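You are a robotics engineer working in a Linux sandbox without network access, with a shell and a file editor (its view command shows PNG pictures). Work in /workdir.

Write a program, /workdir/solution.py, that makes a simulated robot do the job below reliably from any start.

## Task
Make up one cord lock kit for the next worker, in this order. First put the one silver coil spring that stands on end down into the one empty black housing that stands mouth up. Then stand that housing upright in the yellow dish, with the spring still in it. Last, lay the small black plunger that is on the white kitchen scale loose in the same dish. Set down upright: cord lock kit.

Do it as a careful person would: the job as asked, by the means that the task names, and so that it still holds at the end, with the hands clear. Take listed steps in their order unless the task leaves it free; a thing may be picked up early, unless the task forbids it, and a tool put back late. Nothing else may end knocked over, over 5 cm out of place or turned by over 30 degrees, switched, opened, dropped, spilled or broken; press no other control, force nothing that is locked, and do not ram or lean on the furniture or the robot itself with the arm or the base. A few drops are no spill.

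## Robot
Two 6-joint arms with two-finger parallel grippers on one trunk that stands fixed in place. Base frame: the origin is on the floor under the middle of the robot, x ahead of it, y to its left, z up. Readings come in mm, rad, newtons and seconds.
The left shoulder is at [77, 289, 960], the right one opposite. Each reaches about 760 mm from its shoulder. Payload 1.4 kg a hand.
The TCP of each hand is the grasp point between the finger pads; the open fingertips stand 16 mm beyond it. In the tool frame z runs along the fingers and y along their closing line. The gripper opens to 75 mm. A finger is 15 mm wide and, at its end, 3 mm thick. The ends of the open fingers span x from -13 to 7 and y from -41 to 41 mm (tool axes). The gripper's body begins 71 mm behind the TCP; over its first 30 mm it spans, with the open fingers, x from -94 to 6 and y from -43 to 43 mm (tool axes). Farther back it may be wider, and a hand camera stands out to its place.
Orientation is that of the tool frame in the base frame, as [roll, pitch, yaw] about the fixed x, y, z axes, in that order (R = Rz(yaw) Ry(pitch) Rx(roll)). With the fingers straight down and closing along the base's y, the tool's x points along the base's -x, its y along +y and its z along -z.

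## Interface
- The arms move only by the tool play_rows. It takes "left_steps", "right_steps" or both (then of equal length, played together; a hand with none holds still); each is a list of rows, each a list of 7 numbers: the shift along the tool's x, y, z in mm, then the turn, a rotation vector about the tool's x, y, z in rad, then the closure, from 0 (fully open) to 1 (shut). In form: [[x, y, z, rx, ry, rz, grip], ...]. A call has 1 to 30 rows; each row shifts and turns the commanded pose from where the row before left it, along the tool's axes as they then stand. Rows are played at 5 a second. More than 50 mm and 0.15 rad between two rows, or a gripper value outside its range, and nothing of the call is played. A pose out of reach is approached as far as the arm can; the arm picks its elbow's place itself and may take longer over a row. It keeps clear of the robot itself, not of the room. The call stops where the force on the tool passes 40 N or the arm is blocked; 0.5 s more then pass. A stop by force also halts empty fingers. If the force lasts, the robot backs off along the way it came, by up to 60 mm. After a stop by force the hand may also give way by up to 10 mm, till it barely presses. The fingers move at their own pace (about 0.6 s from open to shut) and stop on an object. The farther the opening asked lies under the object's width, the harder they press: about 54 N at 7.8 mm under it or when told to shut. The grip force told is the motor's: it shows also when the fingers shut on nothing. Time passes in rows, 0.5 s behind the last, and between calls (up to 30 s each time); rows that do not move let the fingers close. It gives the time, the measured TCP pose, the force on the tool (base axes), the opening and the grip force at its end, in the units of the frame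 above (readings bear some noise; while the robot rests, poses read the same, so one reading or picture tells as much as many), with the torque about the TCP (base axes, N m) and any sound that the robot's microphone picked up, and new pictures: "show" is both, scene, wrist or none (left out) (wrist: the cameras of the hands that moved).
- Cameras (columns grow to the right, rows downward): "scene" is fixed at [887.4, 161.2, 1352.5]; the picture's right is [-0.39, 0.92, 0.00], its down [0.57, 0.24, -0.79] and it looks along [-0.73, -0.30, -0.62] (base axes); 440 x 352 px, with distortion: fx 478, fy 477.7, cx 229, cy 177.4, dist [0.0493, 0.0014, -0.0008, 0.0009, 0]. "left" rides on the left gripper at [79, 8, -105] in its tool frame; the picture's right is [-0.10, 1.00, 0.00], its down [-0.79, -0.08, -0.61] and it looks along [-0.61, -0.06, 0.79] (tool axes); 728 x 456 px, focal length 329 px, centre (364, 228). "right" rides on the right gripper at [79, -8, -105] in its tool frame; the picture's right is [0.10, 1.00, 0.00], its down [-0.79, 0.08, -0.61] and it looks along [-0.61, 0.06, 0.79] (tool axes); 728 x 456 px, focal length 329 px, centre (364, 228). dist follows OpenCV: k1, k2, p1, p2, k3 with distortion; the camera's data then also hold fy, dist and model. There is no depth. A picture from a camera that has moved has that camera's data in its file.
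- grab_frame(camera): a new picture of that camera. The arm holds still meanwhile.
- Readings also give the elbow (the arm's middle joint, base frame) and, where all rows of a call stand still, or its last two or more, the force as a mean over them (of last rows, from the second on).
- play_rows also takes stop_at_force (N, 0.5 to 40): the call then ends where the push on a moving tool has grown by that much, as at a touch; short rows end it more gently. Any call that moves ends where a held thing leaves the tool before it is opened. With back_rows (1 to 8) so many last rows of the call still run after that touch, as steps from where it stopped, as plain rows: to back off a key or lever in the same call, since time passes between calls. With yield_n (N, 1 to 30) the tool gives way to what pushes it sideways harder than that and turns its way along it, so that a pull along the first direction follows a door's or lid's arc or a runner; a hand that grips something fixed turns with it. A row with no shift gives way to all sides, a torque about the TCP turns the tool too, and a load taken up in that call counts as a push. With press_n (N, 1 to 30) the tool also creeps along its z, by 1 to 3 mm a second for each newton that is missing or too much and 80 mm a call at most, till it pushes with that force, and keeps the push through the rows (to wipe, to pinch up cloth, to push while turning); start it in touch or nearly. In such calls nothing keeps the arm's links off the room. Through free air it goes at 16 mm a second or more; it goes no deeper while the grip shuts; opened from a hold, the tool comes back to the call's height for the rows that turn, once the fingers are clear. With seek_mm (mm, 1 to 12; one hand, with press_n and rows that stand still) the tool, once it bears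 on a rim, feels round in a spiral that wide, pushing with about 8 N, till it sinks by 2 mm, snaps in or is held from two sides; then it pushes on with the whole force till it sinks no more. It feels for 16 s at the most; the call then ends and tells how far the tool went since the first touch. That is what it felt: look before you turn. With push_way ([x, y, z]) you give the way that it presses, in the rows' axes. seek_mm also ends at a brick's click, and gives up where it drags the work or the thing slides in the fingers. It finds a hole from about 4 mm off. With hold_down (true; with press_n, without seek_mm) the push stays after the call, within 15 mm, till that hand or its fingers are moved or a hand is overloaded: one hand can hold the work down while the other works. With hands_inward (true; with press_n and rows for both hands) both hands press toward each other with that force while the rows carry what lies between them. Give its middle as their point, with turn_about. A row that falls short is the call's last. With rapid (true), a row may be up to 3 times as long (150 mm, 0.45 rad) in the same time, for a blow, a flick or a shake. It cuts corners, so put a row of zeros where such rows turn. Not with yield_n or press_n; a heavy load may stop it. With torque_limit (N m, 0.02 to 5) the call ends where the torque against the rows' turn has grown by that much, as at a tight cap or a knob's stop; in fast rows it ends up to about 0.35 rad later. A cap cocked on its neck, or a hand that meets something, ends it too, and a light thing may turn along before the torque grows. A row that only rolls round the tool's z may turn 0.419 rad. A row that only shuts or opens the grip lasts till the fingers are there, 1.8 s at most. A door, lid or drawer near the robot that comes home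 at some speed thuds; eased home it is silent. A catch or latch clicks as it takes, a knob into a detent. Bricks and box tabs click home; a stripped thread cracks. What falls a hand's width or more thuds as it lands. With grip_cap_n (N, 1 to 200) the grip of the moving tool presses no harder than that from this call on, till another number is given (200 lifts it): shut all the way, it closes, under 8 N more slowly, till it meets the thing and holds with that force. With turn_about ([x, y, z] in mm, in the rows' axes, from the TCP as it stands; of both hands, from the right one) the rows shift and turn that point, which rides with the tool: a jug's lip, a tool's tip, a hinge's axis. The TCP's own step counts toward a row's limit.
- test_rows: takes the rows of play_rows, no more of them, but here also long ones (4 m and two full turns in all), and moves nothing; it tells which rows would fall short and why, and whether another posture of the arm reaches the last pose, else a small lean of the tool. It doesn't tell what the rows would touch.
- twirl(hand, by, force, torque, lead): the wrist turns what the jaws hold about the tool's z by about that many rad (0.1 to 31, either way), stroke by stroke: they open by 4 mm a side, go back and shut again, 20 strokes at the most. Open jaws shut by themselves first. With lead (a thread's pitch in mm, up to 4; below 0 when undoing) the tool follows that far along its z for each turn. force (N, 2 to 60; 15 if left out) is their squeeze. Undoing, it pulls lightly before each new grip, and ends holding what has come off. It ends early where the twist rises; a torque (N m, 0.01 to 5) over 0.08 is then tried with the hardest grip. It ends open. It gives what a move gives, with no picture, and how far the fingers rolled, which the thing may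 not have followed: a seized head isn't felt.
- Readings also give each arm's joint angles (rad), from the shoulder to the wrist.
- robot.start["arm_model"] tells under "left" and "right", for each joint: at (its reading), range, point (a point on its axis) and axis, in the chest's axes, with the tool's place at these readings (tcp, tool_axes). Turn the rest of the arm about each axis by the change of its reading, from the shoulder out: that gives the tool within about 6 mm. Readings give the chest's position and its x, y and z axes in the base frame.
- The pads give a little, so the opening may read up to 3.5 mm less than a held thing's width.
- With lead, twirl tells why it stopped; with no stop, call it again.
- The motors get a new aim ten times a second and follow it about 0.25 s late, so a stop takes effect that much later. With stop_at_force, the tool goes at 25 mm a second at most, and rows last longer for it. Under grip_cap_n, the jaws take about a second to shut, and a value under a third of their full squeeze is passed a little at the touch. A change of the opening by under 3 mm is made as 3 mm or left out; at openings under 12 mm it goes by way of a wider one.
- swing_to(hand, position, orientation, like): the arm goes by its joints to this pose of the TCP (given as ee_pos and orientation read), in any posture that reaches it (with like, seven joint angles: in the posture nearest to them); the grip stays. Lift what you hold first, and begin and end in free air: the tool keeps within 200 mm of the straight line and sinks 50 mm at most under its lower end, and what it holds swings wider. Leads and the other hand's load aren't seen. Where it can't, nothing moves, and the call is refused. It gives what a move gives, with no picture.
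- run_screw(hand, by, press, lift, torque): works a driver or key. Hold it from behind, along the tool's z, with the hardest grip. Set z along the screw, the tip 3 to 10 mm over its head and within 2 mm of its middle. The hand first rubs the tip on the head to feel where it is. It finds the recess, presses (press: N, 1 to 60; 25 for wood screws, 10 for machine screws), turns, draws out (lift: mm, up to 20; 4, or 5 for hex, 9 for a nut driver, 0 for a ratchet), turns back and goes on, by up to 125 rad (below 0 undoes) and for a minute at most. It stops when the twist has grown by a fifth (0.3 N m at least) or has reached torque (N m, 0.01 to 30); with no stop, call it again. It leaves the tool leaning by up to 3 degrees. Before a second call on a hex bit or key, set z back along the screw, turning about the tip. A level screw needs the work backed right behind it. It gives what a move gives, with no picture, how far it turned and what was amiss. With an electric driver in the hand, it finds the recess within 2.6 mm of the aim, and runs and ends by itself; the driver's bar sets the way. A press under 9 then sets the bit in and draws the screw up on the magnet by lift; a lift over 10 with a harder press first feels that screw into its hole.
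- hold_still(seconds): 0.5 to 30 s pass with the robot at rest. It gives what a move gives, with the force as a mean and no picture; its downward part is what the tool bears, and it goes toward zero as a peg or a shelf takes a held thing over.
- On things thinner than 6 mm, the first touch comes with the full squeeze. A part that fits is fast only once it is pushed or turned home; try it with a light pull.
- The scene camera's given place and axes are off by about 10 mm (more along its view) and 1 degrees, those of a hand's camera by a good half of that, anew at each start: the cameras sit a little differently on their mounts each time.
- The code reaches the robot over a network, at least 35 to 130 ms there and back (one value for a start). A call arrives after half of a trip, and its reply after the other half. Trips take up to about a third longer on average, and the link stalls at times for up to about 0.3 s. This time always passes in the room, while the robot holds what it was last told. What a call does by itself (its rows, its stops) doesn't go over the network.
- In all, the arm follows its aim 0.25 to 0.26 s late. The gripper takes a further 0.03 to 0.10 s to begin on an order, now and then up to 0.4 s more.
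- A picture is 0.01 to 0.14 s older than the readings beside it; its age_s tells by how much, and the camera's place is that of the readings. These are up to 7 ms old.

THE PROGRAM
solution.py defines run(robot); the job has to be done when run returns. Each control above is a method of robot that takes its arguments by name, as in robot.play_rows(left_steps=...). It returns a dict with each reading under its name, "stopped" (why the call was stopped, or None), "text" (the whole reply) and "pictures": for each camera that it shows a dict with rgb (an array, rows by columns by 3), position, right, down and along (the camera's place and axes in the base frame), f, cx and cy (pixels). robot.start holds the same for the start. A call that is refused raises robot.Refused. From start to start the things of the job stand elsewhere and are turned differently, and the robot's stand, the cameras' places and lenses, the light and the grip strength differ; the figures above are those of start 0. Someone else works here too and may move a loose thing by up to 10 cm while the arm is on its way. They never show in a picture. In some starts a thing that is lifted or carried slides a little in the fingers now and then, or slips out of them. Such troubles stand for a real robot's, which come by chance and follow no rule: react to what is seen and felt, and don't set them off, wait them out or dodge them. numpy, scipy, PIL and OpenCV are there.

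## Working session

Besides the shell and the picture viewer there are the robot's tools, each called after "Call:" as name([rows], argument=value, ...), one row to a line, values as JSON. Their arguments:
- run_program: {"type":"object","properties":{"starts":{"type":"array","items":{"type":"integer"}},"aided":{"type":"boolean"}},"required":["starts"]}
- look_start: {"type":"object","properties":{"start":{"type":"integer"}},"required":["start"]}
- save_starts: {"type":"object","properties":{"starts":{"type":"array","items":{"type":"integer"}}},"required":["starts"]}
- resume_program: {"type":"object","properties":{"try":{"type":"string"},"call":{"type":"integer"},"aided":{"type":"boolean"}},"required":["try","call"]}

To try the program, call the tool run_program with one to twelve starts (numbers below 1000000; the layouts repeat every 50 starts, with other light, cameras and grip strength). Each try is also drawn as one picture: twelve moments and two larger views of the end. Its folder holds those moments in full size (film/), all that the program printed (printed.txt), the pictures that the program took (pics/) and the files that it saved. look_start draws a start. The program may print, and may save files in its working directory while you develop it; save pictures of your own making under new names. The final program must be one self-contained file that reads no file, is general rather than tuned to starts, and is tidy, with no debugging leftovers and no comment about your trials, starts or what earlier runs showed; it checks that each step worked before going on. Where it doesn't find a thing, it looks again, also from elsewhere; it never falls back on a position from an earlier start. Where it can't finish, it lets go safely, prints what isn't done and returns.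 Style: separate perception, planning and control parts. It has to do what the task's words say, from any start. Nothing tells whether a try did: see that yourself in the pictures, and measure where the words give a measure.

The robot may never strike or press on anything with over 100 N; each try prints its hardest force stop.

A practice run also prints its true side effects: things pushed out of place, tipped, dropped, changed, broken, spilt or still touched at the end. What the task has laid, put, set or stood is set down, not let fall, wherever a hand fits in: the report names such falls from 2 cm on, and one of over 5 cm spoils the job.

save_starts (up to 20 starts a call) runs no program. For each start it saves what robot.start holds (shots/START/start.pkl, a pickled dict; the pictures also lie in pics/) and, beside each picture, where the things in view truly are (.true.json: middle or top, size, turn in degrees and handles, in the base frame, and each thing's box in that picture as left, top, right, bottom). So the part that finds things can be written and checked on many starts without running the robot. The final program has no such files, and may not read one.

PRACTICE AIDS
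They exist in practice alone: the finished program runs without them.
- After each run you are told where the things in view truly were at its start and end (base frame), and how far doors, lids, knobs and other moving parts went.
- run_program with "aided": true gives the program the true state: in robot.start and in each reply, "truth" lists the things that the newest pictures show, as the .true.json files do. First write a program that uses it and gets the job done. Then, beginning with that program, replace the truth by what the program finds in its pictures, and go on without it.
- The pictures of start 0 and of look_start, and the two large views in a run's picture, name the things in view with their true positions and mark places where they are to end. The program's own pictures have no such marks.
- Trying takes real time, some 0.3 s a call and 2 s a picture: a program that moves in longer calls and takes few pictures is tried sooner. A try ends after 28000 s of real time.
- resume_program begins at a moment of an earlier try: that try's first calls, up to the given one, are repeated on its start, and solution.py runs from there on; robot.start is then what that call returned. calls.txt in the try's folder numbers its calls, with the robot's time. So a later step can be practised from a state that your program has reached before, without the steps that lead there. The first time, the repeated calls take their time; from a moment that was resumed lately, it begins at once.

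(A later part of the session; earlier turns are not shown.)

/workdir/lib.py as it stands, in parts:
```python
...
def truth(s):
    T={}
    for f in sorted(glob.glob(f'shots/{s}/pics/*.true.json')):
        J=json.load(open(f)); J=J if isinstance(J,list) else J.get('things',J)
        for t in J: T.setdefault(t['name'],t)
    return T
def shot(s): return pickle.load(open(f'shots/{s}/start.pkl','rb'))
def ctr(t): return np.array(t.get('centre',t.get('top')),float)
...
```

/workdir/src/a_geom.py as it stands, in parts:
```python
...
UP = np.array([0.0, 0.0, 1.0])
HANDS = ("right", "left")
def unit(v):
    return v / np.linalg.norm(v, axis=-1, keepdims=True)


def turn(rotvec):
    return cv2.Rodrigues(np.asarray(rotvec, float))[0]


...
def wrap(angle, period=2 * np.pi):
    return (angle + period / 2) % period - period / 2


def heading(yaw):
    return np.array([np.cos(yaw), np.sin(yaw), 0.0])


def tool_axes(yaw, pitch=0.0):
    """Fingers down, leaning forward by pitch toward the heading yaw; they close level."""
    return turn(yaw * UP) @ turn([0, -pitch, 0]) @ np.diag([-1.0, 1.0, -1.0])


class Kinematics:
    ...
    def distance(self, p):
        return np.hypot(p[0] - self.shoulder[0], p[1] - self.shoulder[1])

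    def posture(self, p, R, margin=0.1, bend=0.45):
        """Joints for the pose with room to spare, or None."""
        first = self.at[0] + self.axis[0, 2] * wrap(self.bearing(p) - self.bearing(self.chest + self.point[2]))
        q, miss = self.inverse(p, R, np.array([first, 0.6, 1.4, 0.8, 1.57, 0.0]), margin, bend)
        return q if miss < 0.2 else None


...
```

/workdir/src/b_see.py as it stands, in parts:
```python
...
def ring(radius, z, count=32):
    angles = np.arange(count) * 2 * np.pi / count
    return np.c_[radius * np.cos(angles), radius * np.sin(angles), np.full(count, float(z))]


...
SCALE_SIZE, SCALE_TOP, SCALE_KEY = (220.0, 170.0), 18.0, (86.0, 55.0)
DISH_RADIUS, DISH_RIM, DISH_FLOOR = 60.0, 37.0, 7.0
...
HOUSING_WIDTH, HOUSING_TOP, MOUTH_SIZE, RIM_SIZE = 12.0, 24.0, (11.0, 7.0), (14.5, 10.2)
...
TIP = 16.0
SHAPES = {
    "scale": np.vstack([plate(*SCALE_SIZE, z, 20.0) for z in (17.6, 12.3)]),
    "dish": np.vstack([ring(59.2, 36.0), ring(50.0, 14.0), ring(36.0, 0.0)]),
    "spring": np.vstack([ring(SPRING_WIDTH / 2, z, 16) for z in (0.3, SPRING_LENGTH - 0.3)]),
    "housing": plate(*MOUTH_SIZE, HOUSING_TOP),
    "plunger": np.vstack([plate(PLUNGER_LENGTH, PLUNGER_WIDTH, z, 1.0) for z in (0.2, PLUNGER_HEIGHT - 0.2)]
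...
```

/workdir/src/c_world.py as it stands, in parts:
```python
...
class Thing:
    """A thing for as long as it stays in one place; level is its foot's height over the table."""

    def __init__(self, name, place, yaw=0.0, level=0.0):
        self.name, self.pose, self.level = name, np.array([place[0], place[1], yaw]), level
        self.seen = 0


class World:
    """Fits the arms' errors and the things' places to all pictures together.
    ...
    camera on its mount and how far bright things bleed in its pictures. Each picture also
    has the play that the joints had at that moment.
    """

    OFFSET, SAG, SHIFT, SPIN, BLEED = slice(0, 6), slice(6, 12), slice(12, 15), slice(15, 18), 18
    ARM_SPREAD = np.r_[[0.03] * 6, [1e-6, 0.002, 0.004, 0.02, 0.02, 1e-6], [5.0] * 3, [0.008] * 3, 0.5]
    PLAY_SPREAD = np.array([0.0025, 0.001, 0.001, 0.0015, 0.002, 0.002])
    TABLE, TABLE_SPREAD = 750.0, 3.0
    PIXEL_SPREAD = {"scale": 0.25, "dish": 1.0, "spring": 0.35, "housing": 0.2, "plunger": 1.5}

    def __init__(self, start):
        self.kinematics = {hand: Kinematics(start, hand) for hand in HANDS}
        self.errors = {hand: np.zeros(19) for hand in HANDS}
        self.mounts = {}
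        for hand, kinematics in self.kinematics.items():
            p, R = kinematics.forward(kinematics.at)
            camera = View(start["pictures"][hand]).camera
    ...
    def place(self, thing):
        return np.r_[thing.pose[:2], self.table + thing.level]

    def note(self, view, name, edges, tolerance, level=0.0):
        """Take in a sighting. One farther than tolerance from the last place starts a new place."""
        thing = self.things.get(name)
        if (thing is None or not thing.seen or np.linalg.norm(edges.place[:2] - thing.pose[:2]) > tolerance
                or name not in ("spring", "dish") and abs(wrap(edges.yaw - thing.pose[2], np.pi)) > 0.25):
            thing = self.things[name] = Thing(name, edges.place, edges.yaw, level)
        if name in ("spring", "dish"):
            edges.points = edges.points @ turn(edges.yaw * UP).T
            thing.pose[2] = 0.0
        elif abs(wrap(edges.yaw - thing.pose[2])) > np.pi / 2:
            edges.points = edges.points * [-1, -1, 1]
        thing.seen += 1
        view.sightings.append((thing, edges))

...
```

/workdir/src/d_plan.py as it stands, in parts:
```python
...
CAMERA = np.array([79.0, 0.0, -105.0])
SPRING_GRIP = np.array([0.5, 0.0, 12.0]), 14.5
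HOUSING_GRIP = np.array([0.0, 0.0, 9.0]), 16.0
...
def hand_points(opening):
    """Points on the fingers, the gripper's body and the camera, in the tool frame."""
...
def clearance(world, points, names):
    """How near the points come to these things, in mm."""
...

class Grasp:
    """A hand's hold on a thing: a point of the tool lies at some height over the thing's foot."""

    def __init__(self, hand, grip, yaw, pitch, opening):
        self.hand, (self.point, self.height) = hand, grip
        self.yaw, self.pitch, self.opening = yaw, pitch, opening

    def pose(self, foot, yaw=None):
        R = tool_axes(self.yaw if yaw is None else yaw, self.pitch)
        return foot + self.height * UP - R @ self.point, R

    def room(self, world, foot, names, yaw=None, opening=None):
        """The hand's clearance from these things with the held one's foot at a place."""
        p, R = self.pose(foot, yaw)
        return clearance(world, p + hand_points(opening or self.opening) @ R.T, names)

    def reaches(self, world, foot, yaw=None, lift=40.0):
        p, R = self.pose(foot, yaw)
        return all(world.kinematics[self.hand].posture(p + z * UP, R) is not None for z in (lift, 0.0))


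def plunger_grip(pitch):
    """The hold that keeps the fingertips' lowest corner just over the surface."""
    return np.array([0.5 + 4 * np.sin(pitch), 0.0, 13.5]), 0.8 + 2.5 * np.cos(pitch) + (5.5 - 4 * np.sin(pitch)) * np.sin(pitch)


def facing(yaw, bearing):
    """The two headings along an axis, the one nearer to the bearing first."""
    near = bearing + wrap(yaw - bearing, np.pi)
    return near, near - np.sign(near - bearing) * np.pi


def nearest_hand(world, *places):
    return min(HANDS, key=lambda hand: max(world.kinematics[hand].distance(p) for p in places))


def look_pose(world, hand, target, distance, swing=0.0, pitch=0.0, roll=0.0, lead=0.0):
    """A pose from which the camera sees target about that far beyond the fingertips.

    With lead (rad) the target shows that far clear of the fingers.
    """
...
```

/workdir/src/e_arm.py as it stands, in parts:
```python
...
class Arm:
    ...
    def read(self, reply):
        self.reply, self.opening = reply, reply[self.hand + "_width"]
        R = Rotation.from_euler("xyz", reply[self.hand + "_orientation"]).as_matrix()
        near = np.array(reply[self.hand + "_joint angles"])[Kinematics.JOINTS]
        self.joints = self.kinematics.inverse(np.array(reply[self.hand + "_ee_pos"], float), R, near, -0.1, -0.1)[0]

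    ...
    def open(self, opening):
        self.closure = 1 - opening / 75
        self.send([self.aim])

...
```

View /workdir/m.png

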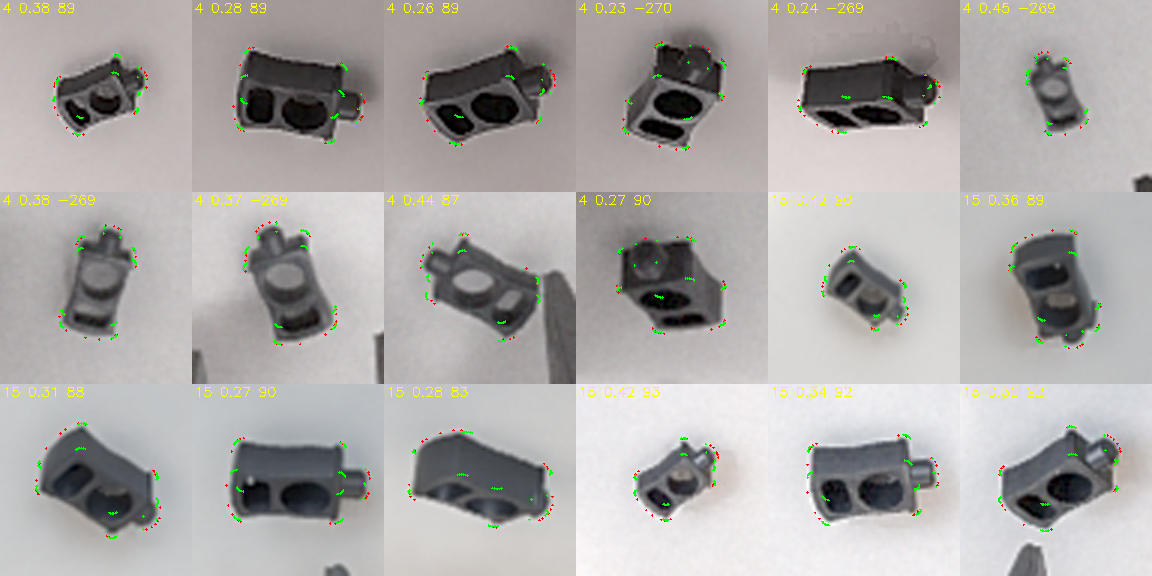

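```bash
cd /workdir && python - <<'EOF'
def sub(f,a,b,n=1):
    s=open(f).read(); assert a in s,(f,a); open(f,'w').write(s.replace(a,b,n))
f='src/c_world.py'
sub(f,'"plunger": 1.5}','"plunger": 0.5}')
sub(f,'''    def note(self, view, name, edges, tolerance, level=0.0):
        """Take in a sighting. One farther than tolerance from the last place starts a new place."""
        thing = self.things.get(name)
''','''    def support(self, place):
        """The name of what a small thing at a place rests on, and that one's height over the table."""
        dish, scale = self.things.get("dish"), self.things.get("scale")
        if dish and np.linalg.norm(place[:2] - dish.pose[:2]) < DISH_RADIUS - 12:
            return "dish", DISH_FLOOR
        if scale and (np.abs((place[:2] - scale.pose[:2]) @ turn(scale.pose[2] * UP)[:2, :2]) < np.array(SCALE_SIZE) / 2).all():
            return "scale", SCALE_TOP
        return "table", 0.0

    def expect(self, name, place, yaw=0.0):
        """Take a thing to be at a place where it has not been seen yet."""
        self.things[name] = Thing(name, place, yaw, 0.0 if name in ("scale", "dish") else self.support(place)[1])

    def note(self, view, name, edges, tolerance):
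        """Take in a sighting. One farther than tolerance from the last place starts a new place."""
        thing = self.things.get(name)
''')
sub(f,'''            thing = self.things[name] = Thing(name, edges.place, edges.yaw, level)
''','''            self.expect(name, edges.place, edges.yaw)
            thing = self.things[name]
''')
sub(f,'def __init__(self, name, place, yaw=0.0, level=0.0):','def __init__(self, name, place, yaw, level):')

s=open('src/d_plan.py').read()
a=s.index('class Grasp:')
s=s[:a]+'''class Grasp:
    """A hand's hold on a thing: a point of the tool lies at some height over the thing's foot."""

    def __init__(self, hand, name, yaw, pitch, opening):
        self.hand, self.name, self.yaw, self.pitch, self.opening = hand, name, yaw, pitch, opening
        lean = np.sin(pitch)
        self.point, self.height = {
            "spring": (np.array([0.5, 0.0, 12.0]), 14.5),
            "housing": (np.array([0.0, 0.0, 9.0]), 16.0),
            "plunger": (np.array([0.5 + 4 * lean, 0.0, 13.5]), 0.6 + 2.5 * np.cos(pitch) + (5.5 - 4 * lean) * lean),
        }[name]

    def pose(self, foot, yaw=None):
        R = tool_axes(self.yaw if yaw is None else yaw, self.pitch)
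        return foot + self.height * UP - R @ self.point, R

    def room(self, world, foot, yaw=None, names=None, opening=None):
        """The hand's clearance from the other things with the held one's foot at a place."""
        p, R = self.pose(foot, yaw)
        names = names or set(world.things) - {self.name, world.support(foot)[0]}
        return clearance(world, p + hand_points(opening or self.opening) @ R.T, names)

    def reaches(self, world, foot, yaw=None):
        p, R = self.pose(foot, yaw)
        lift = max(world.table + CARRY_HEIGHT + 5 - foot[2], 30)
        return all(world.kinematics[self.hand].posture(p + z * UP, R) is not None for z in (0.0, lift))


def facing(yaw, bearing):
    """The two headings along an axis, the one nearer to the bearing first."""
    near = bearing + wrap(yaw - bearing, np.pi)
    return near, near - np.sign(near - bearing) * np.pi


def nearest_hands(world, *places):
    return sorted(HANDS, key=lambda hand: max(world.kinematics[hand].distance(p) for p in places))


def look_pose(world, hand, target, distance, swing=0.0, pitch=0.0, roll=0.0, lead=0.0):
    """A pose from which the camera sees target about that far beyond the fingertips.

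    With lead (rad) the target shows that far clear of the fingers.
    """
    kinematics = world.kinematics[hand]
    camera = world.mounts[hand][0] + world.errors[hand][World.SHIFT]
    sight = turn([0, lead, 0]) @ unit(np.array([6.0, 0, TIP]) - camera)
    for more in np.radians(np.arange(0, 61, 4)):
        for farther in (0, 40, 80):
            for yaw in kinematics.bearing(target) + swing * np.array([1, 0.5]):
                R = tool_axes(yaw, pitch + more) @ turn([roll, 0, 0])
                p = target - R @ (camera + sight * (141 + distance + farther))
                low = (p + hand_points(75) @ R.T)[:, 2].min()
                if pitch + more < 0.8 and low > world.table + 50 and kinematics.posture(p, R) is not None:
                    return p, R
    return None


def holds(world, hands, name, ways, least_room=3.0):
    """The holds on a thing that are in reach and clear of the others, the steepest first.

    Each way is a turn from the thing's own axis and the opening that it needs.
    """
    thing = world.things[name]
    foot = world.place(thing)
    for pitch in PITCHES:
        for hand in hands:
            bearing = world.kinematics[hand].bearing(foot)
            for swing, opening in ways:
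                for yaw in [bearing + swing] if name == "spring" else facing(thing.pose[2] + swing, bearing):
                    grasp = Grasp(hand, name, yaw, pitch, opening)
                    if abs(yaw - bearing) < 1.9 and grasp.room(world, foot) > least_room and grasp.reaches(world, foot):
                        yield grasp


def off_line(world, hand):
    """By how much the housing's long side is turned from the line to that hand's shoulder."""
    housing = world.things["housing"]
    return wrap(housing.pose[2] - world.kinematics[hand].bearing(housing.pose), np.pi)


def plan_turn(world, hand):
    """A hold with which the housing can be turned on its spot into line with that hand's arm, and the heading."""
    foot = world.place(world.things["housing"])
    for holder in sorted(HANDS, key=lambda other: other != hand):
        for grasp in holds(world, [holder], "housing", HOUSING_WAYS):
            yaw = facing(world.kinematics[hand].bearing(foot), world.kinematics[holder].bearing(foot))[0]
            if all(grasp.room(world, foot, y) > 2 and grasp.reaches(world, foot, y) for y in np.linspace(yaw, grasp.yaw, 4)):
                return grasp, yaw
    return None


def plan_spring(world, hand):
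    """A hold on the spring that also reaches the housing's mouth."""
    mouth = world.place(world.things["housing"]) + HOUSING_TOP * UP
    for least_room in (6.0, 1.5):
        for grasp in holds(world, [hand], "spring", SPRING_WAYS, least_room):
            if grasp.reaches(world, mouth - 10 * UP, world.kinematics[hand].bearing(mouth)):
                return grasp
    return None


def dish_floor(world):
    return world.place(world.things["dish"]) + DISH_FLOOR * UP


def housing_spot(world, grasp):
    """Where in the dish the housing is stood, to one side, and the hand's heading there."""
    bearing = world.kinematics[grasp.hand].bearing(dish_floor(world))
    return dish_floor(world) + turn(bearing * UP) @ [-4 - 14 * np.sin(grasp.pitch), -14.0, 0], bearing


def serves_dish(world, hand):
    grasp = Grasp(hand, "housing", 0.0, PITCHES[-1], 0.0)
    return grasp.reaches(world, *housing_spot(world, grasp))


def plan_housing(world, hands):
    """A hold on the housing with which it can be stood in the dish."""
    return next((grasp for grasp in holds(world, hands, "housing", HOUSING_WAYS)
                 if grasp.reaches(world, *housing_spot(world, grasp))), None)


def plunger_spot(world, grasp):
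    """The place in the dish and the heading at which a held plunger is laid farthest from all, or None."""
    floor = dish_floor(world)
    bearing, options = world.kinematics[grasp.hand].bearing(floor), []
    if not grasp.reaches(world, floor - 22 * heading(bearing), bearing):
        return None
    opening = grasp.opening - 6
    for spot in floor + np.vstack([ring(22.0, 0, 16), ring(14.0, 0, 8)]):
        for yaw in bearing + np.radians([0, 20, -20]):
            room = min(grasp.room(world, spot, yaw, ["housing"], opening) - 3,
                       grasp.room(world, spot + 2 * UP, yaw, ["dish", "scale"], opening) + 2,
                       clearance(world, spot + ring(10.0, 3, 12), ["housing"]) - 3)
            options.append((room - abs(yaw - bearing), spot, yaw))
    for room, spot, yaw in sorted(options, key=lambda option: -option[0]):
        if room > 2 and grasp.reaches(world, spot, yaw):
            return spot, yaw
    return None


def plan_plunger(world):
    """A hold on the plunger with which it can be laid in the dish: across its width where that can be."""
    hands = nearest_hands(world, dish_floor(world))
    return next((grasp for ways in PLUNGER_WAYS for grasp in holds(world, hands, "plunger", ways)
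                 if plunger_spot(world, grasp)), None)


def plan_pull(world):
    """A hand, its pose astride the dish's near rim, and a short pull that brings the dish nearer."""
    dish = world.place(world.things["dish"])
    body = dish + np.vstack([SHAPES["dish"], ring(54.0, SCALE_TOP)])
    others, options = set(world.things) - {"dish"}, []
    for hand in HANDS:
        kinematics = world.kinematics[hand]
        bearing = kinematics.bearing(dish)
        toward_scale = np.sign(np.cross(heading(bearing), world.place(world.things["scale"]) - dish)[2])
        for pitch in PITCHES:
            R = tool_axes(bearing, pitch) @ turn([0, 0, -toward_scale * np.pi / 2])
            p = dish + DISH_RIM * UP - (DISH_RADIUS - 2) * heading(bearing) - 6 * R[:, 2]
            if kinematics.posture(p, R) is None or clearance(world, p + hand_points(30) @ R.T, others) < 4:
                continue
            for way in bearing + np.radians(np.arange(120, 241, 15)):
                for length in (PULL, 0.75 * PULL, 0.5 * PULL):
                    if min(clearance(world, body + k * length * heading(way), others) for k in (0.5, 1)) > 5:
                        options.append((kinematics.distance(dish + length * heading(way)), hand, p, R, length * heading(way)))
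            break
    return min(options, key=lambda option: option[0])[1:] if options else None
'''
a=s.index('SPRING_GRIP ='); b=s.index('def box')
s=s[:a]+'''CARRY_HEIGHT, PULL = 45.0, 38.0
PITCHES = np.radians(np.arange(0, 46, 3))
SPRING_WAYS = [(swing, 18.0) for swing in np.radians([0, 25, -25, 50, -50, 75, -75, 100, -100])]
HOUSING_WAYS = [(0.0, 25.0)]
PLUNGER_WAYS = [(0.0, 23.0)], [(0.96, 31.0), (-0.96, 31.0), (np.pi / 2, 33.0)]


'''+s[b:]
open('src/d_plan.py','w').write(s)
sub('src/a_geom.py','margin=0.1, bend=0.45','margin=0.1, bend=0.35')
EOF
cat > t9.py <<'EOF'
from lib import *
D=lambda a:int(round(np.degrees(a)))
for s in range(35):
    S=shot(s);T=truth(s);W=World(S);t0=time.time()
    sc=T['kitchen scale'];syaw=np.radians(sc['yaw']-90)
    W.expect('scale',ctr(sc),syaw);W.expect('dish',ctr(T['yellow dish']));W.expect('spring',ctr(T['coil spring']))
    h=T['cord lock housing with spring'];W.expect('housing',ctr(h),np.radians(h['yaw']))
    pl=T['cord lock plunger'];W.expect('plunger',ctr(pl),np.radians(pl['yaw']-90))
    P=lambda n:W.place(W.things[n])
    out='%2d'%s
    try:
        hand=nearest_hands(W,P('spring'),P('housing'))[0]
        if abs(off_line(W,hand))>0.18:
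            g,y=plan_turn(W,hand);out+=' T %s p%2d by%4d'%(g.hand[0],D(g.pitch),D(y-g.yaw));W.things['housing'].pose[2]=y
        else: out+=' '*15
        g=plan_spring(W,hand)
        out+=' S %s p%2d room %3.0f'%(hand[0],D(g.pitch),g.room(W,P('spring')));del W.things['spring']
        if not any(serves_dish(W,h) for h in HANDS):
            h,p,R,by=plan_pull(W);W.things['dish'].pose[:2]+=by[:2];out+=' PULL %s %s %d'%(h[0],by[:2].round(),D(np.arccos(-R[2,2])))
        hands=nearest_hands(W,P('dish'))
        g=plan_housing(W,hands)
        if g is None:
            g,y=plan_turn(W,hands[0]);out+=' T %s p%2d by%4d'%(g.hand[0],D(g.pitch),D(y-g.yaw));W.things['housing'].pose[2]=y
            g=plan_housing(W,hands)
        d,yaw=housing_spot(W,g)
        out+=' | H %s p%2d off %4d room %3.0f %3.0f'%(g.hand[0],D(g.pitch),D(g.yaw-W.kinematics[g.hand].bearing(P('housing'))),g.room(W,P('housing')),g.room(W,d,yaw,['scale','dish']))
        W.expect('housing',d,yaw)
        g=plan_plunger(W);sp,y=plunger_spot(W,g)
        out+=' | P %s p%2d o%d off %4d sep %.0f'%(g.hand[0],D(g.pitch),g.opening,D(g.yaw-W.kinematics[g.hand].bearing(P('plunger'))),np.linalg.norm(sp-d))
    except (TypeError,AttributeError) as e: out+=' FAIL'
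    print(out,'%.1fs'%(time.time()-t0))
EOF
python t9.py
```

```text
 0 T r p 0 by  46 S r p 0 room  19 | H r p 3 off    0 room   7   6 | P r p15 o23 off  -48 sep 34 0.2s
 1 T r p 0 by -30 S r p 0 room  64 | H r p12 off    0 room  48   5 | P r p24 o23 off  -41 sep 35 0.4s
 2 T l p 0 by -66 S l p 0 room 100 | H l p30 off    0 room  45   4 | P l p30 o23 off   10 sep 32 1.0s
 3 T r p 0 by -23 S r p 0 room  44 | H r p36 off    0 room  66   4 | P r p33 o23 off  -40 sep 28 0.7s
 4 T r p 0 by -80 S r p 0 room  52 | H l p24 off   88 room 100   4 | P l p24 o23 off   22 sep 30 0.9s
 5 T r p 3 by -83 S r p 3 room  69 | H l p24 off   87 room 100   4 | P l p21 o23 off   11 sep 31 0.9s
 6 T r p 0 by  54 S r p 0 room  71 | H r p39 off    0 room 100   4 | P r p39 o23 off  -52 sep 30 1.1s
 7 T r p 0 by -14 S r p 0 room  47 | H l p42 off   88 room 100   3 | P l p45 o23 off   20 sep 28 1.1s
 8 T r p 0 by -46 S r p 0 room  63 | H r p36 off    0 room  97   4 | P r p36 o23 off  -41 sep 28 0.6s
 9 T r p 0 by  61 S r p 0 room  35 PULL r [-35. -14.] 33 | H r p45 off    0 room 100   2 FAIL 1.7s
10 T r p 6 by -62 S r p 6 room  97 | H r p 6 off    0 room   8   6 | P l p21 o23 off   21 sep 35 0.5s
11 T l p15 by  59 S l p12 room 100 | H l p30 off    0 room  18   4 | P l p30 o23 off   17 sep 29 1.4s
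12 T r p 0 by  70 S r p 0 room  31 | H r p12 off    0 room  46   5 | P r p 9 o23 off  -47 sep 30 0.8s
13                S r p 0 room   8 | H r p 0 off   -4 room  45   6 | P r p 0 o23 off  -51 sep 31 0.1s
14 T r p 0 by -29 S r p 0 room  78 PULL r [-35. -15.] 33 | H r p45 off    0 room 100   2 FAIL 1.9s
15 T l p 0 by -59 S l p 0 room  32 | H l p18 off    0 room  53   5 | P r p21 o23 off   59 sep 38 0.5s
16 T r p39 by -61 S r p24 room 100 PULL r [-35. -15.] 30 | H r p39 off    0 room  34   4 FAIL 3.0s
17 T r p 0 by -70 S r p 0 room   6 PULL l [-36.  13.] 33 | H l p42 off   77 room 100   3 | P l p45 o23 off   18 sep 39 1.2s
18 T r p 0 by -43 S r p 0 room  62 | H r p24 off    0 room  91   4 | P r p21 o23 off  -54 sep 31 0.9s
19 T r p 0 by  49 S r p 0 room 100 | H r p36 off    0 room  15   4 | P r p33 o23 off  -41 sep 29 0.8s
20 T r p 0 by  55 S r p 0 room  41 | H r p27 off    0 room  70   4 | P r p27 o23 off  -49 sep 31 1.0s
21 T r p 0 by  67 S r p 0 room  29 | H r p30 off    0 room 100   4 | P r p30 o23 off  -48 sep 30 0.9s
22 T r p 0 by  58 S r p 0 room  67 | H r p39 off    0 room  95   4 | P r p39 o23 off  -37 sep 29 0.8s
23 T r p 3 by -15 S r p 3 room  70 | H l p12 off   85 room  34   5 | P l p 9 o23 off   21 sep 29 0.8s
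24 T r p 0 by -33 S r p 0 room  47 | H r p30 off    0 room 100   4 | P r p30 o23 off  -49 sep 30 0.9s
25 T r p 0 by  31 S r p 0 room   6 | H r p 9 off    0 room  43   5 | P r p 9 o23 off  -51 sep 32 0.8s
26 T r p 0 by -15 S r p 0 room  56 | H r p12 off    0 room 100   5 | P r p12 o23 off  -51 sep 31 0.7s
27 T r p 6 by -44 S r p 6 room  84 | H r p36 off    0 room  51   4 | P r p42 o31 off   20 sep 32 1.9s
28 T l p 0 by  83 S l p 0 room  86 | H l p15 off    0 room   9   5 | P l p15 o23 off   21 sep 31 0.8s
29 T r p 0 by  84 S r p 0 room 100 | H r p30 off    0 room 100   4 | P r p30 o23 off  -49 sep 30 1.0s
30 T l p 0 by  67 S l p 0 room  72 | H l p24 off    0 room  33   4 | P l p21 o23 off   17 sep 28 0.9s
31 T r p 0 by -76 S r p 0 room  31 | H r p42 off    0 room 100   3 | P l p39 o23 off   32 sep 31 0.9s
32 T r p 0 by -25 S r p 0 room  62 | H r p 0 off    0 room  15   6 | P r p18 o23 off  -43 sep 33 0.2s
33 T r p 0 by -32 S r p 0 room  43 | H r p 0 off    0 room  84   6 | P r p15 o23 off  -54 sep 33 0.2s
34 T r p 0 by -48 S r p 0 room  48 | H r p30 off    0 room 100   4 | P r p27 o23 off  -47 sep 29 0.8s
```

```bash
cd /workdir && cat > t14.py <<'EOF'
from lib import *
for s in (9,14,16):
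    S=shot(s);T=truth(s);W=World(S)
    sc=T['kitchen scale'];syaw=np.radians(sc['yaw']-90)
    W.expect('scale',ctr(sc),syaw);W.expect('dish',ctr(T['yellow dish'])+[-35,-15,0])
    pl=T['cord lock plunger'];W.expect('plunger',ctr(pl),np.radians(pl['yaw']-90))
    g=Grasp('right','housing',0,PITCHES[-2],25);d,yaw=housing_spot(W,g);W.expect('housing',d,yaw)
    print(s,ctr(sc),ctr(pl),dish_floor(W),[(round(np.degrees(g.pitch)),g.opening) for ways in PLUNGER_WAYS for g in holds(W,['right'],'plunger',ways)])
    for p in PITCHES[-3:]:
        g=Grasp('right','plunger',0,p,31);floor=dish_floor(W);b=W.kinematics['right'].bearing(floor)
        o=[]
        for sp in ([-12,18],[-18,12],[0,22]):
            spot=floor+turn(b*UP)@np.r_[sp,0]
            o.append((g.reaches(W,spot,b),round(g.room(W,spot,b,['housing'],25)),round(g.room(W,spot+2*UP,b,['dish'],25)),round(g.room(W,spot,b,['scale'],25))))
        print('  ',round(np.degrees(p)),o)
EOF
python t14.py
```

```text
9 [571. 150. 759.] [537. 120. 771.] [690. -50. 757.] [(39, 31.0), (42, 31.0), (45, 31.0)]
   39 [(False, 7, -1, 86), (False, 3, 0, 94), (False, 5, -3, 78)]
   42 [(False, 8, -1, 86), (False, 3, -1, 94), (False, 5, -3, 78)]
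   45 [(True, 8, -2, 87), (True, 3, -2, 94), (False, 5, -3, 79)]
14 [595. 150. 759.] [561. 120. 771.] [683. -40. 757.] [(42, 31.0), (45, 31.0)]
   39 [(False, 7, -1, 77), (False, 3, 0, 84), (False, 5, -3, 68)]
   42 [(False, 8, -1, 77), (True, 3, -1, 85), (False, 5, -3, 68)]
   45 [(True, 8, -2, 77), (True, 3, -2, 85), (False, 5, -3, 69)]
16 [579. 150. 759.] [545. 120. 771.] [667. -48. 757.] [(39, 31.0), (42, 31.0), (45, 31.0)]
   39 [(True, 7, -1, 85), (True, 3, 0, 92), (False, 5, -3, 76)]
   42 [(True, 8, -1, 85), (True, 3, -1, 93), (True, 5, -3, 76)]
   45 [(True, 8, -2, 85), (True, 3, -2, 93), (True, 5, -3, 77)]
```

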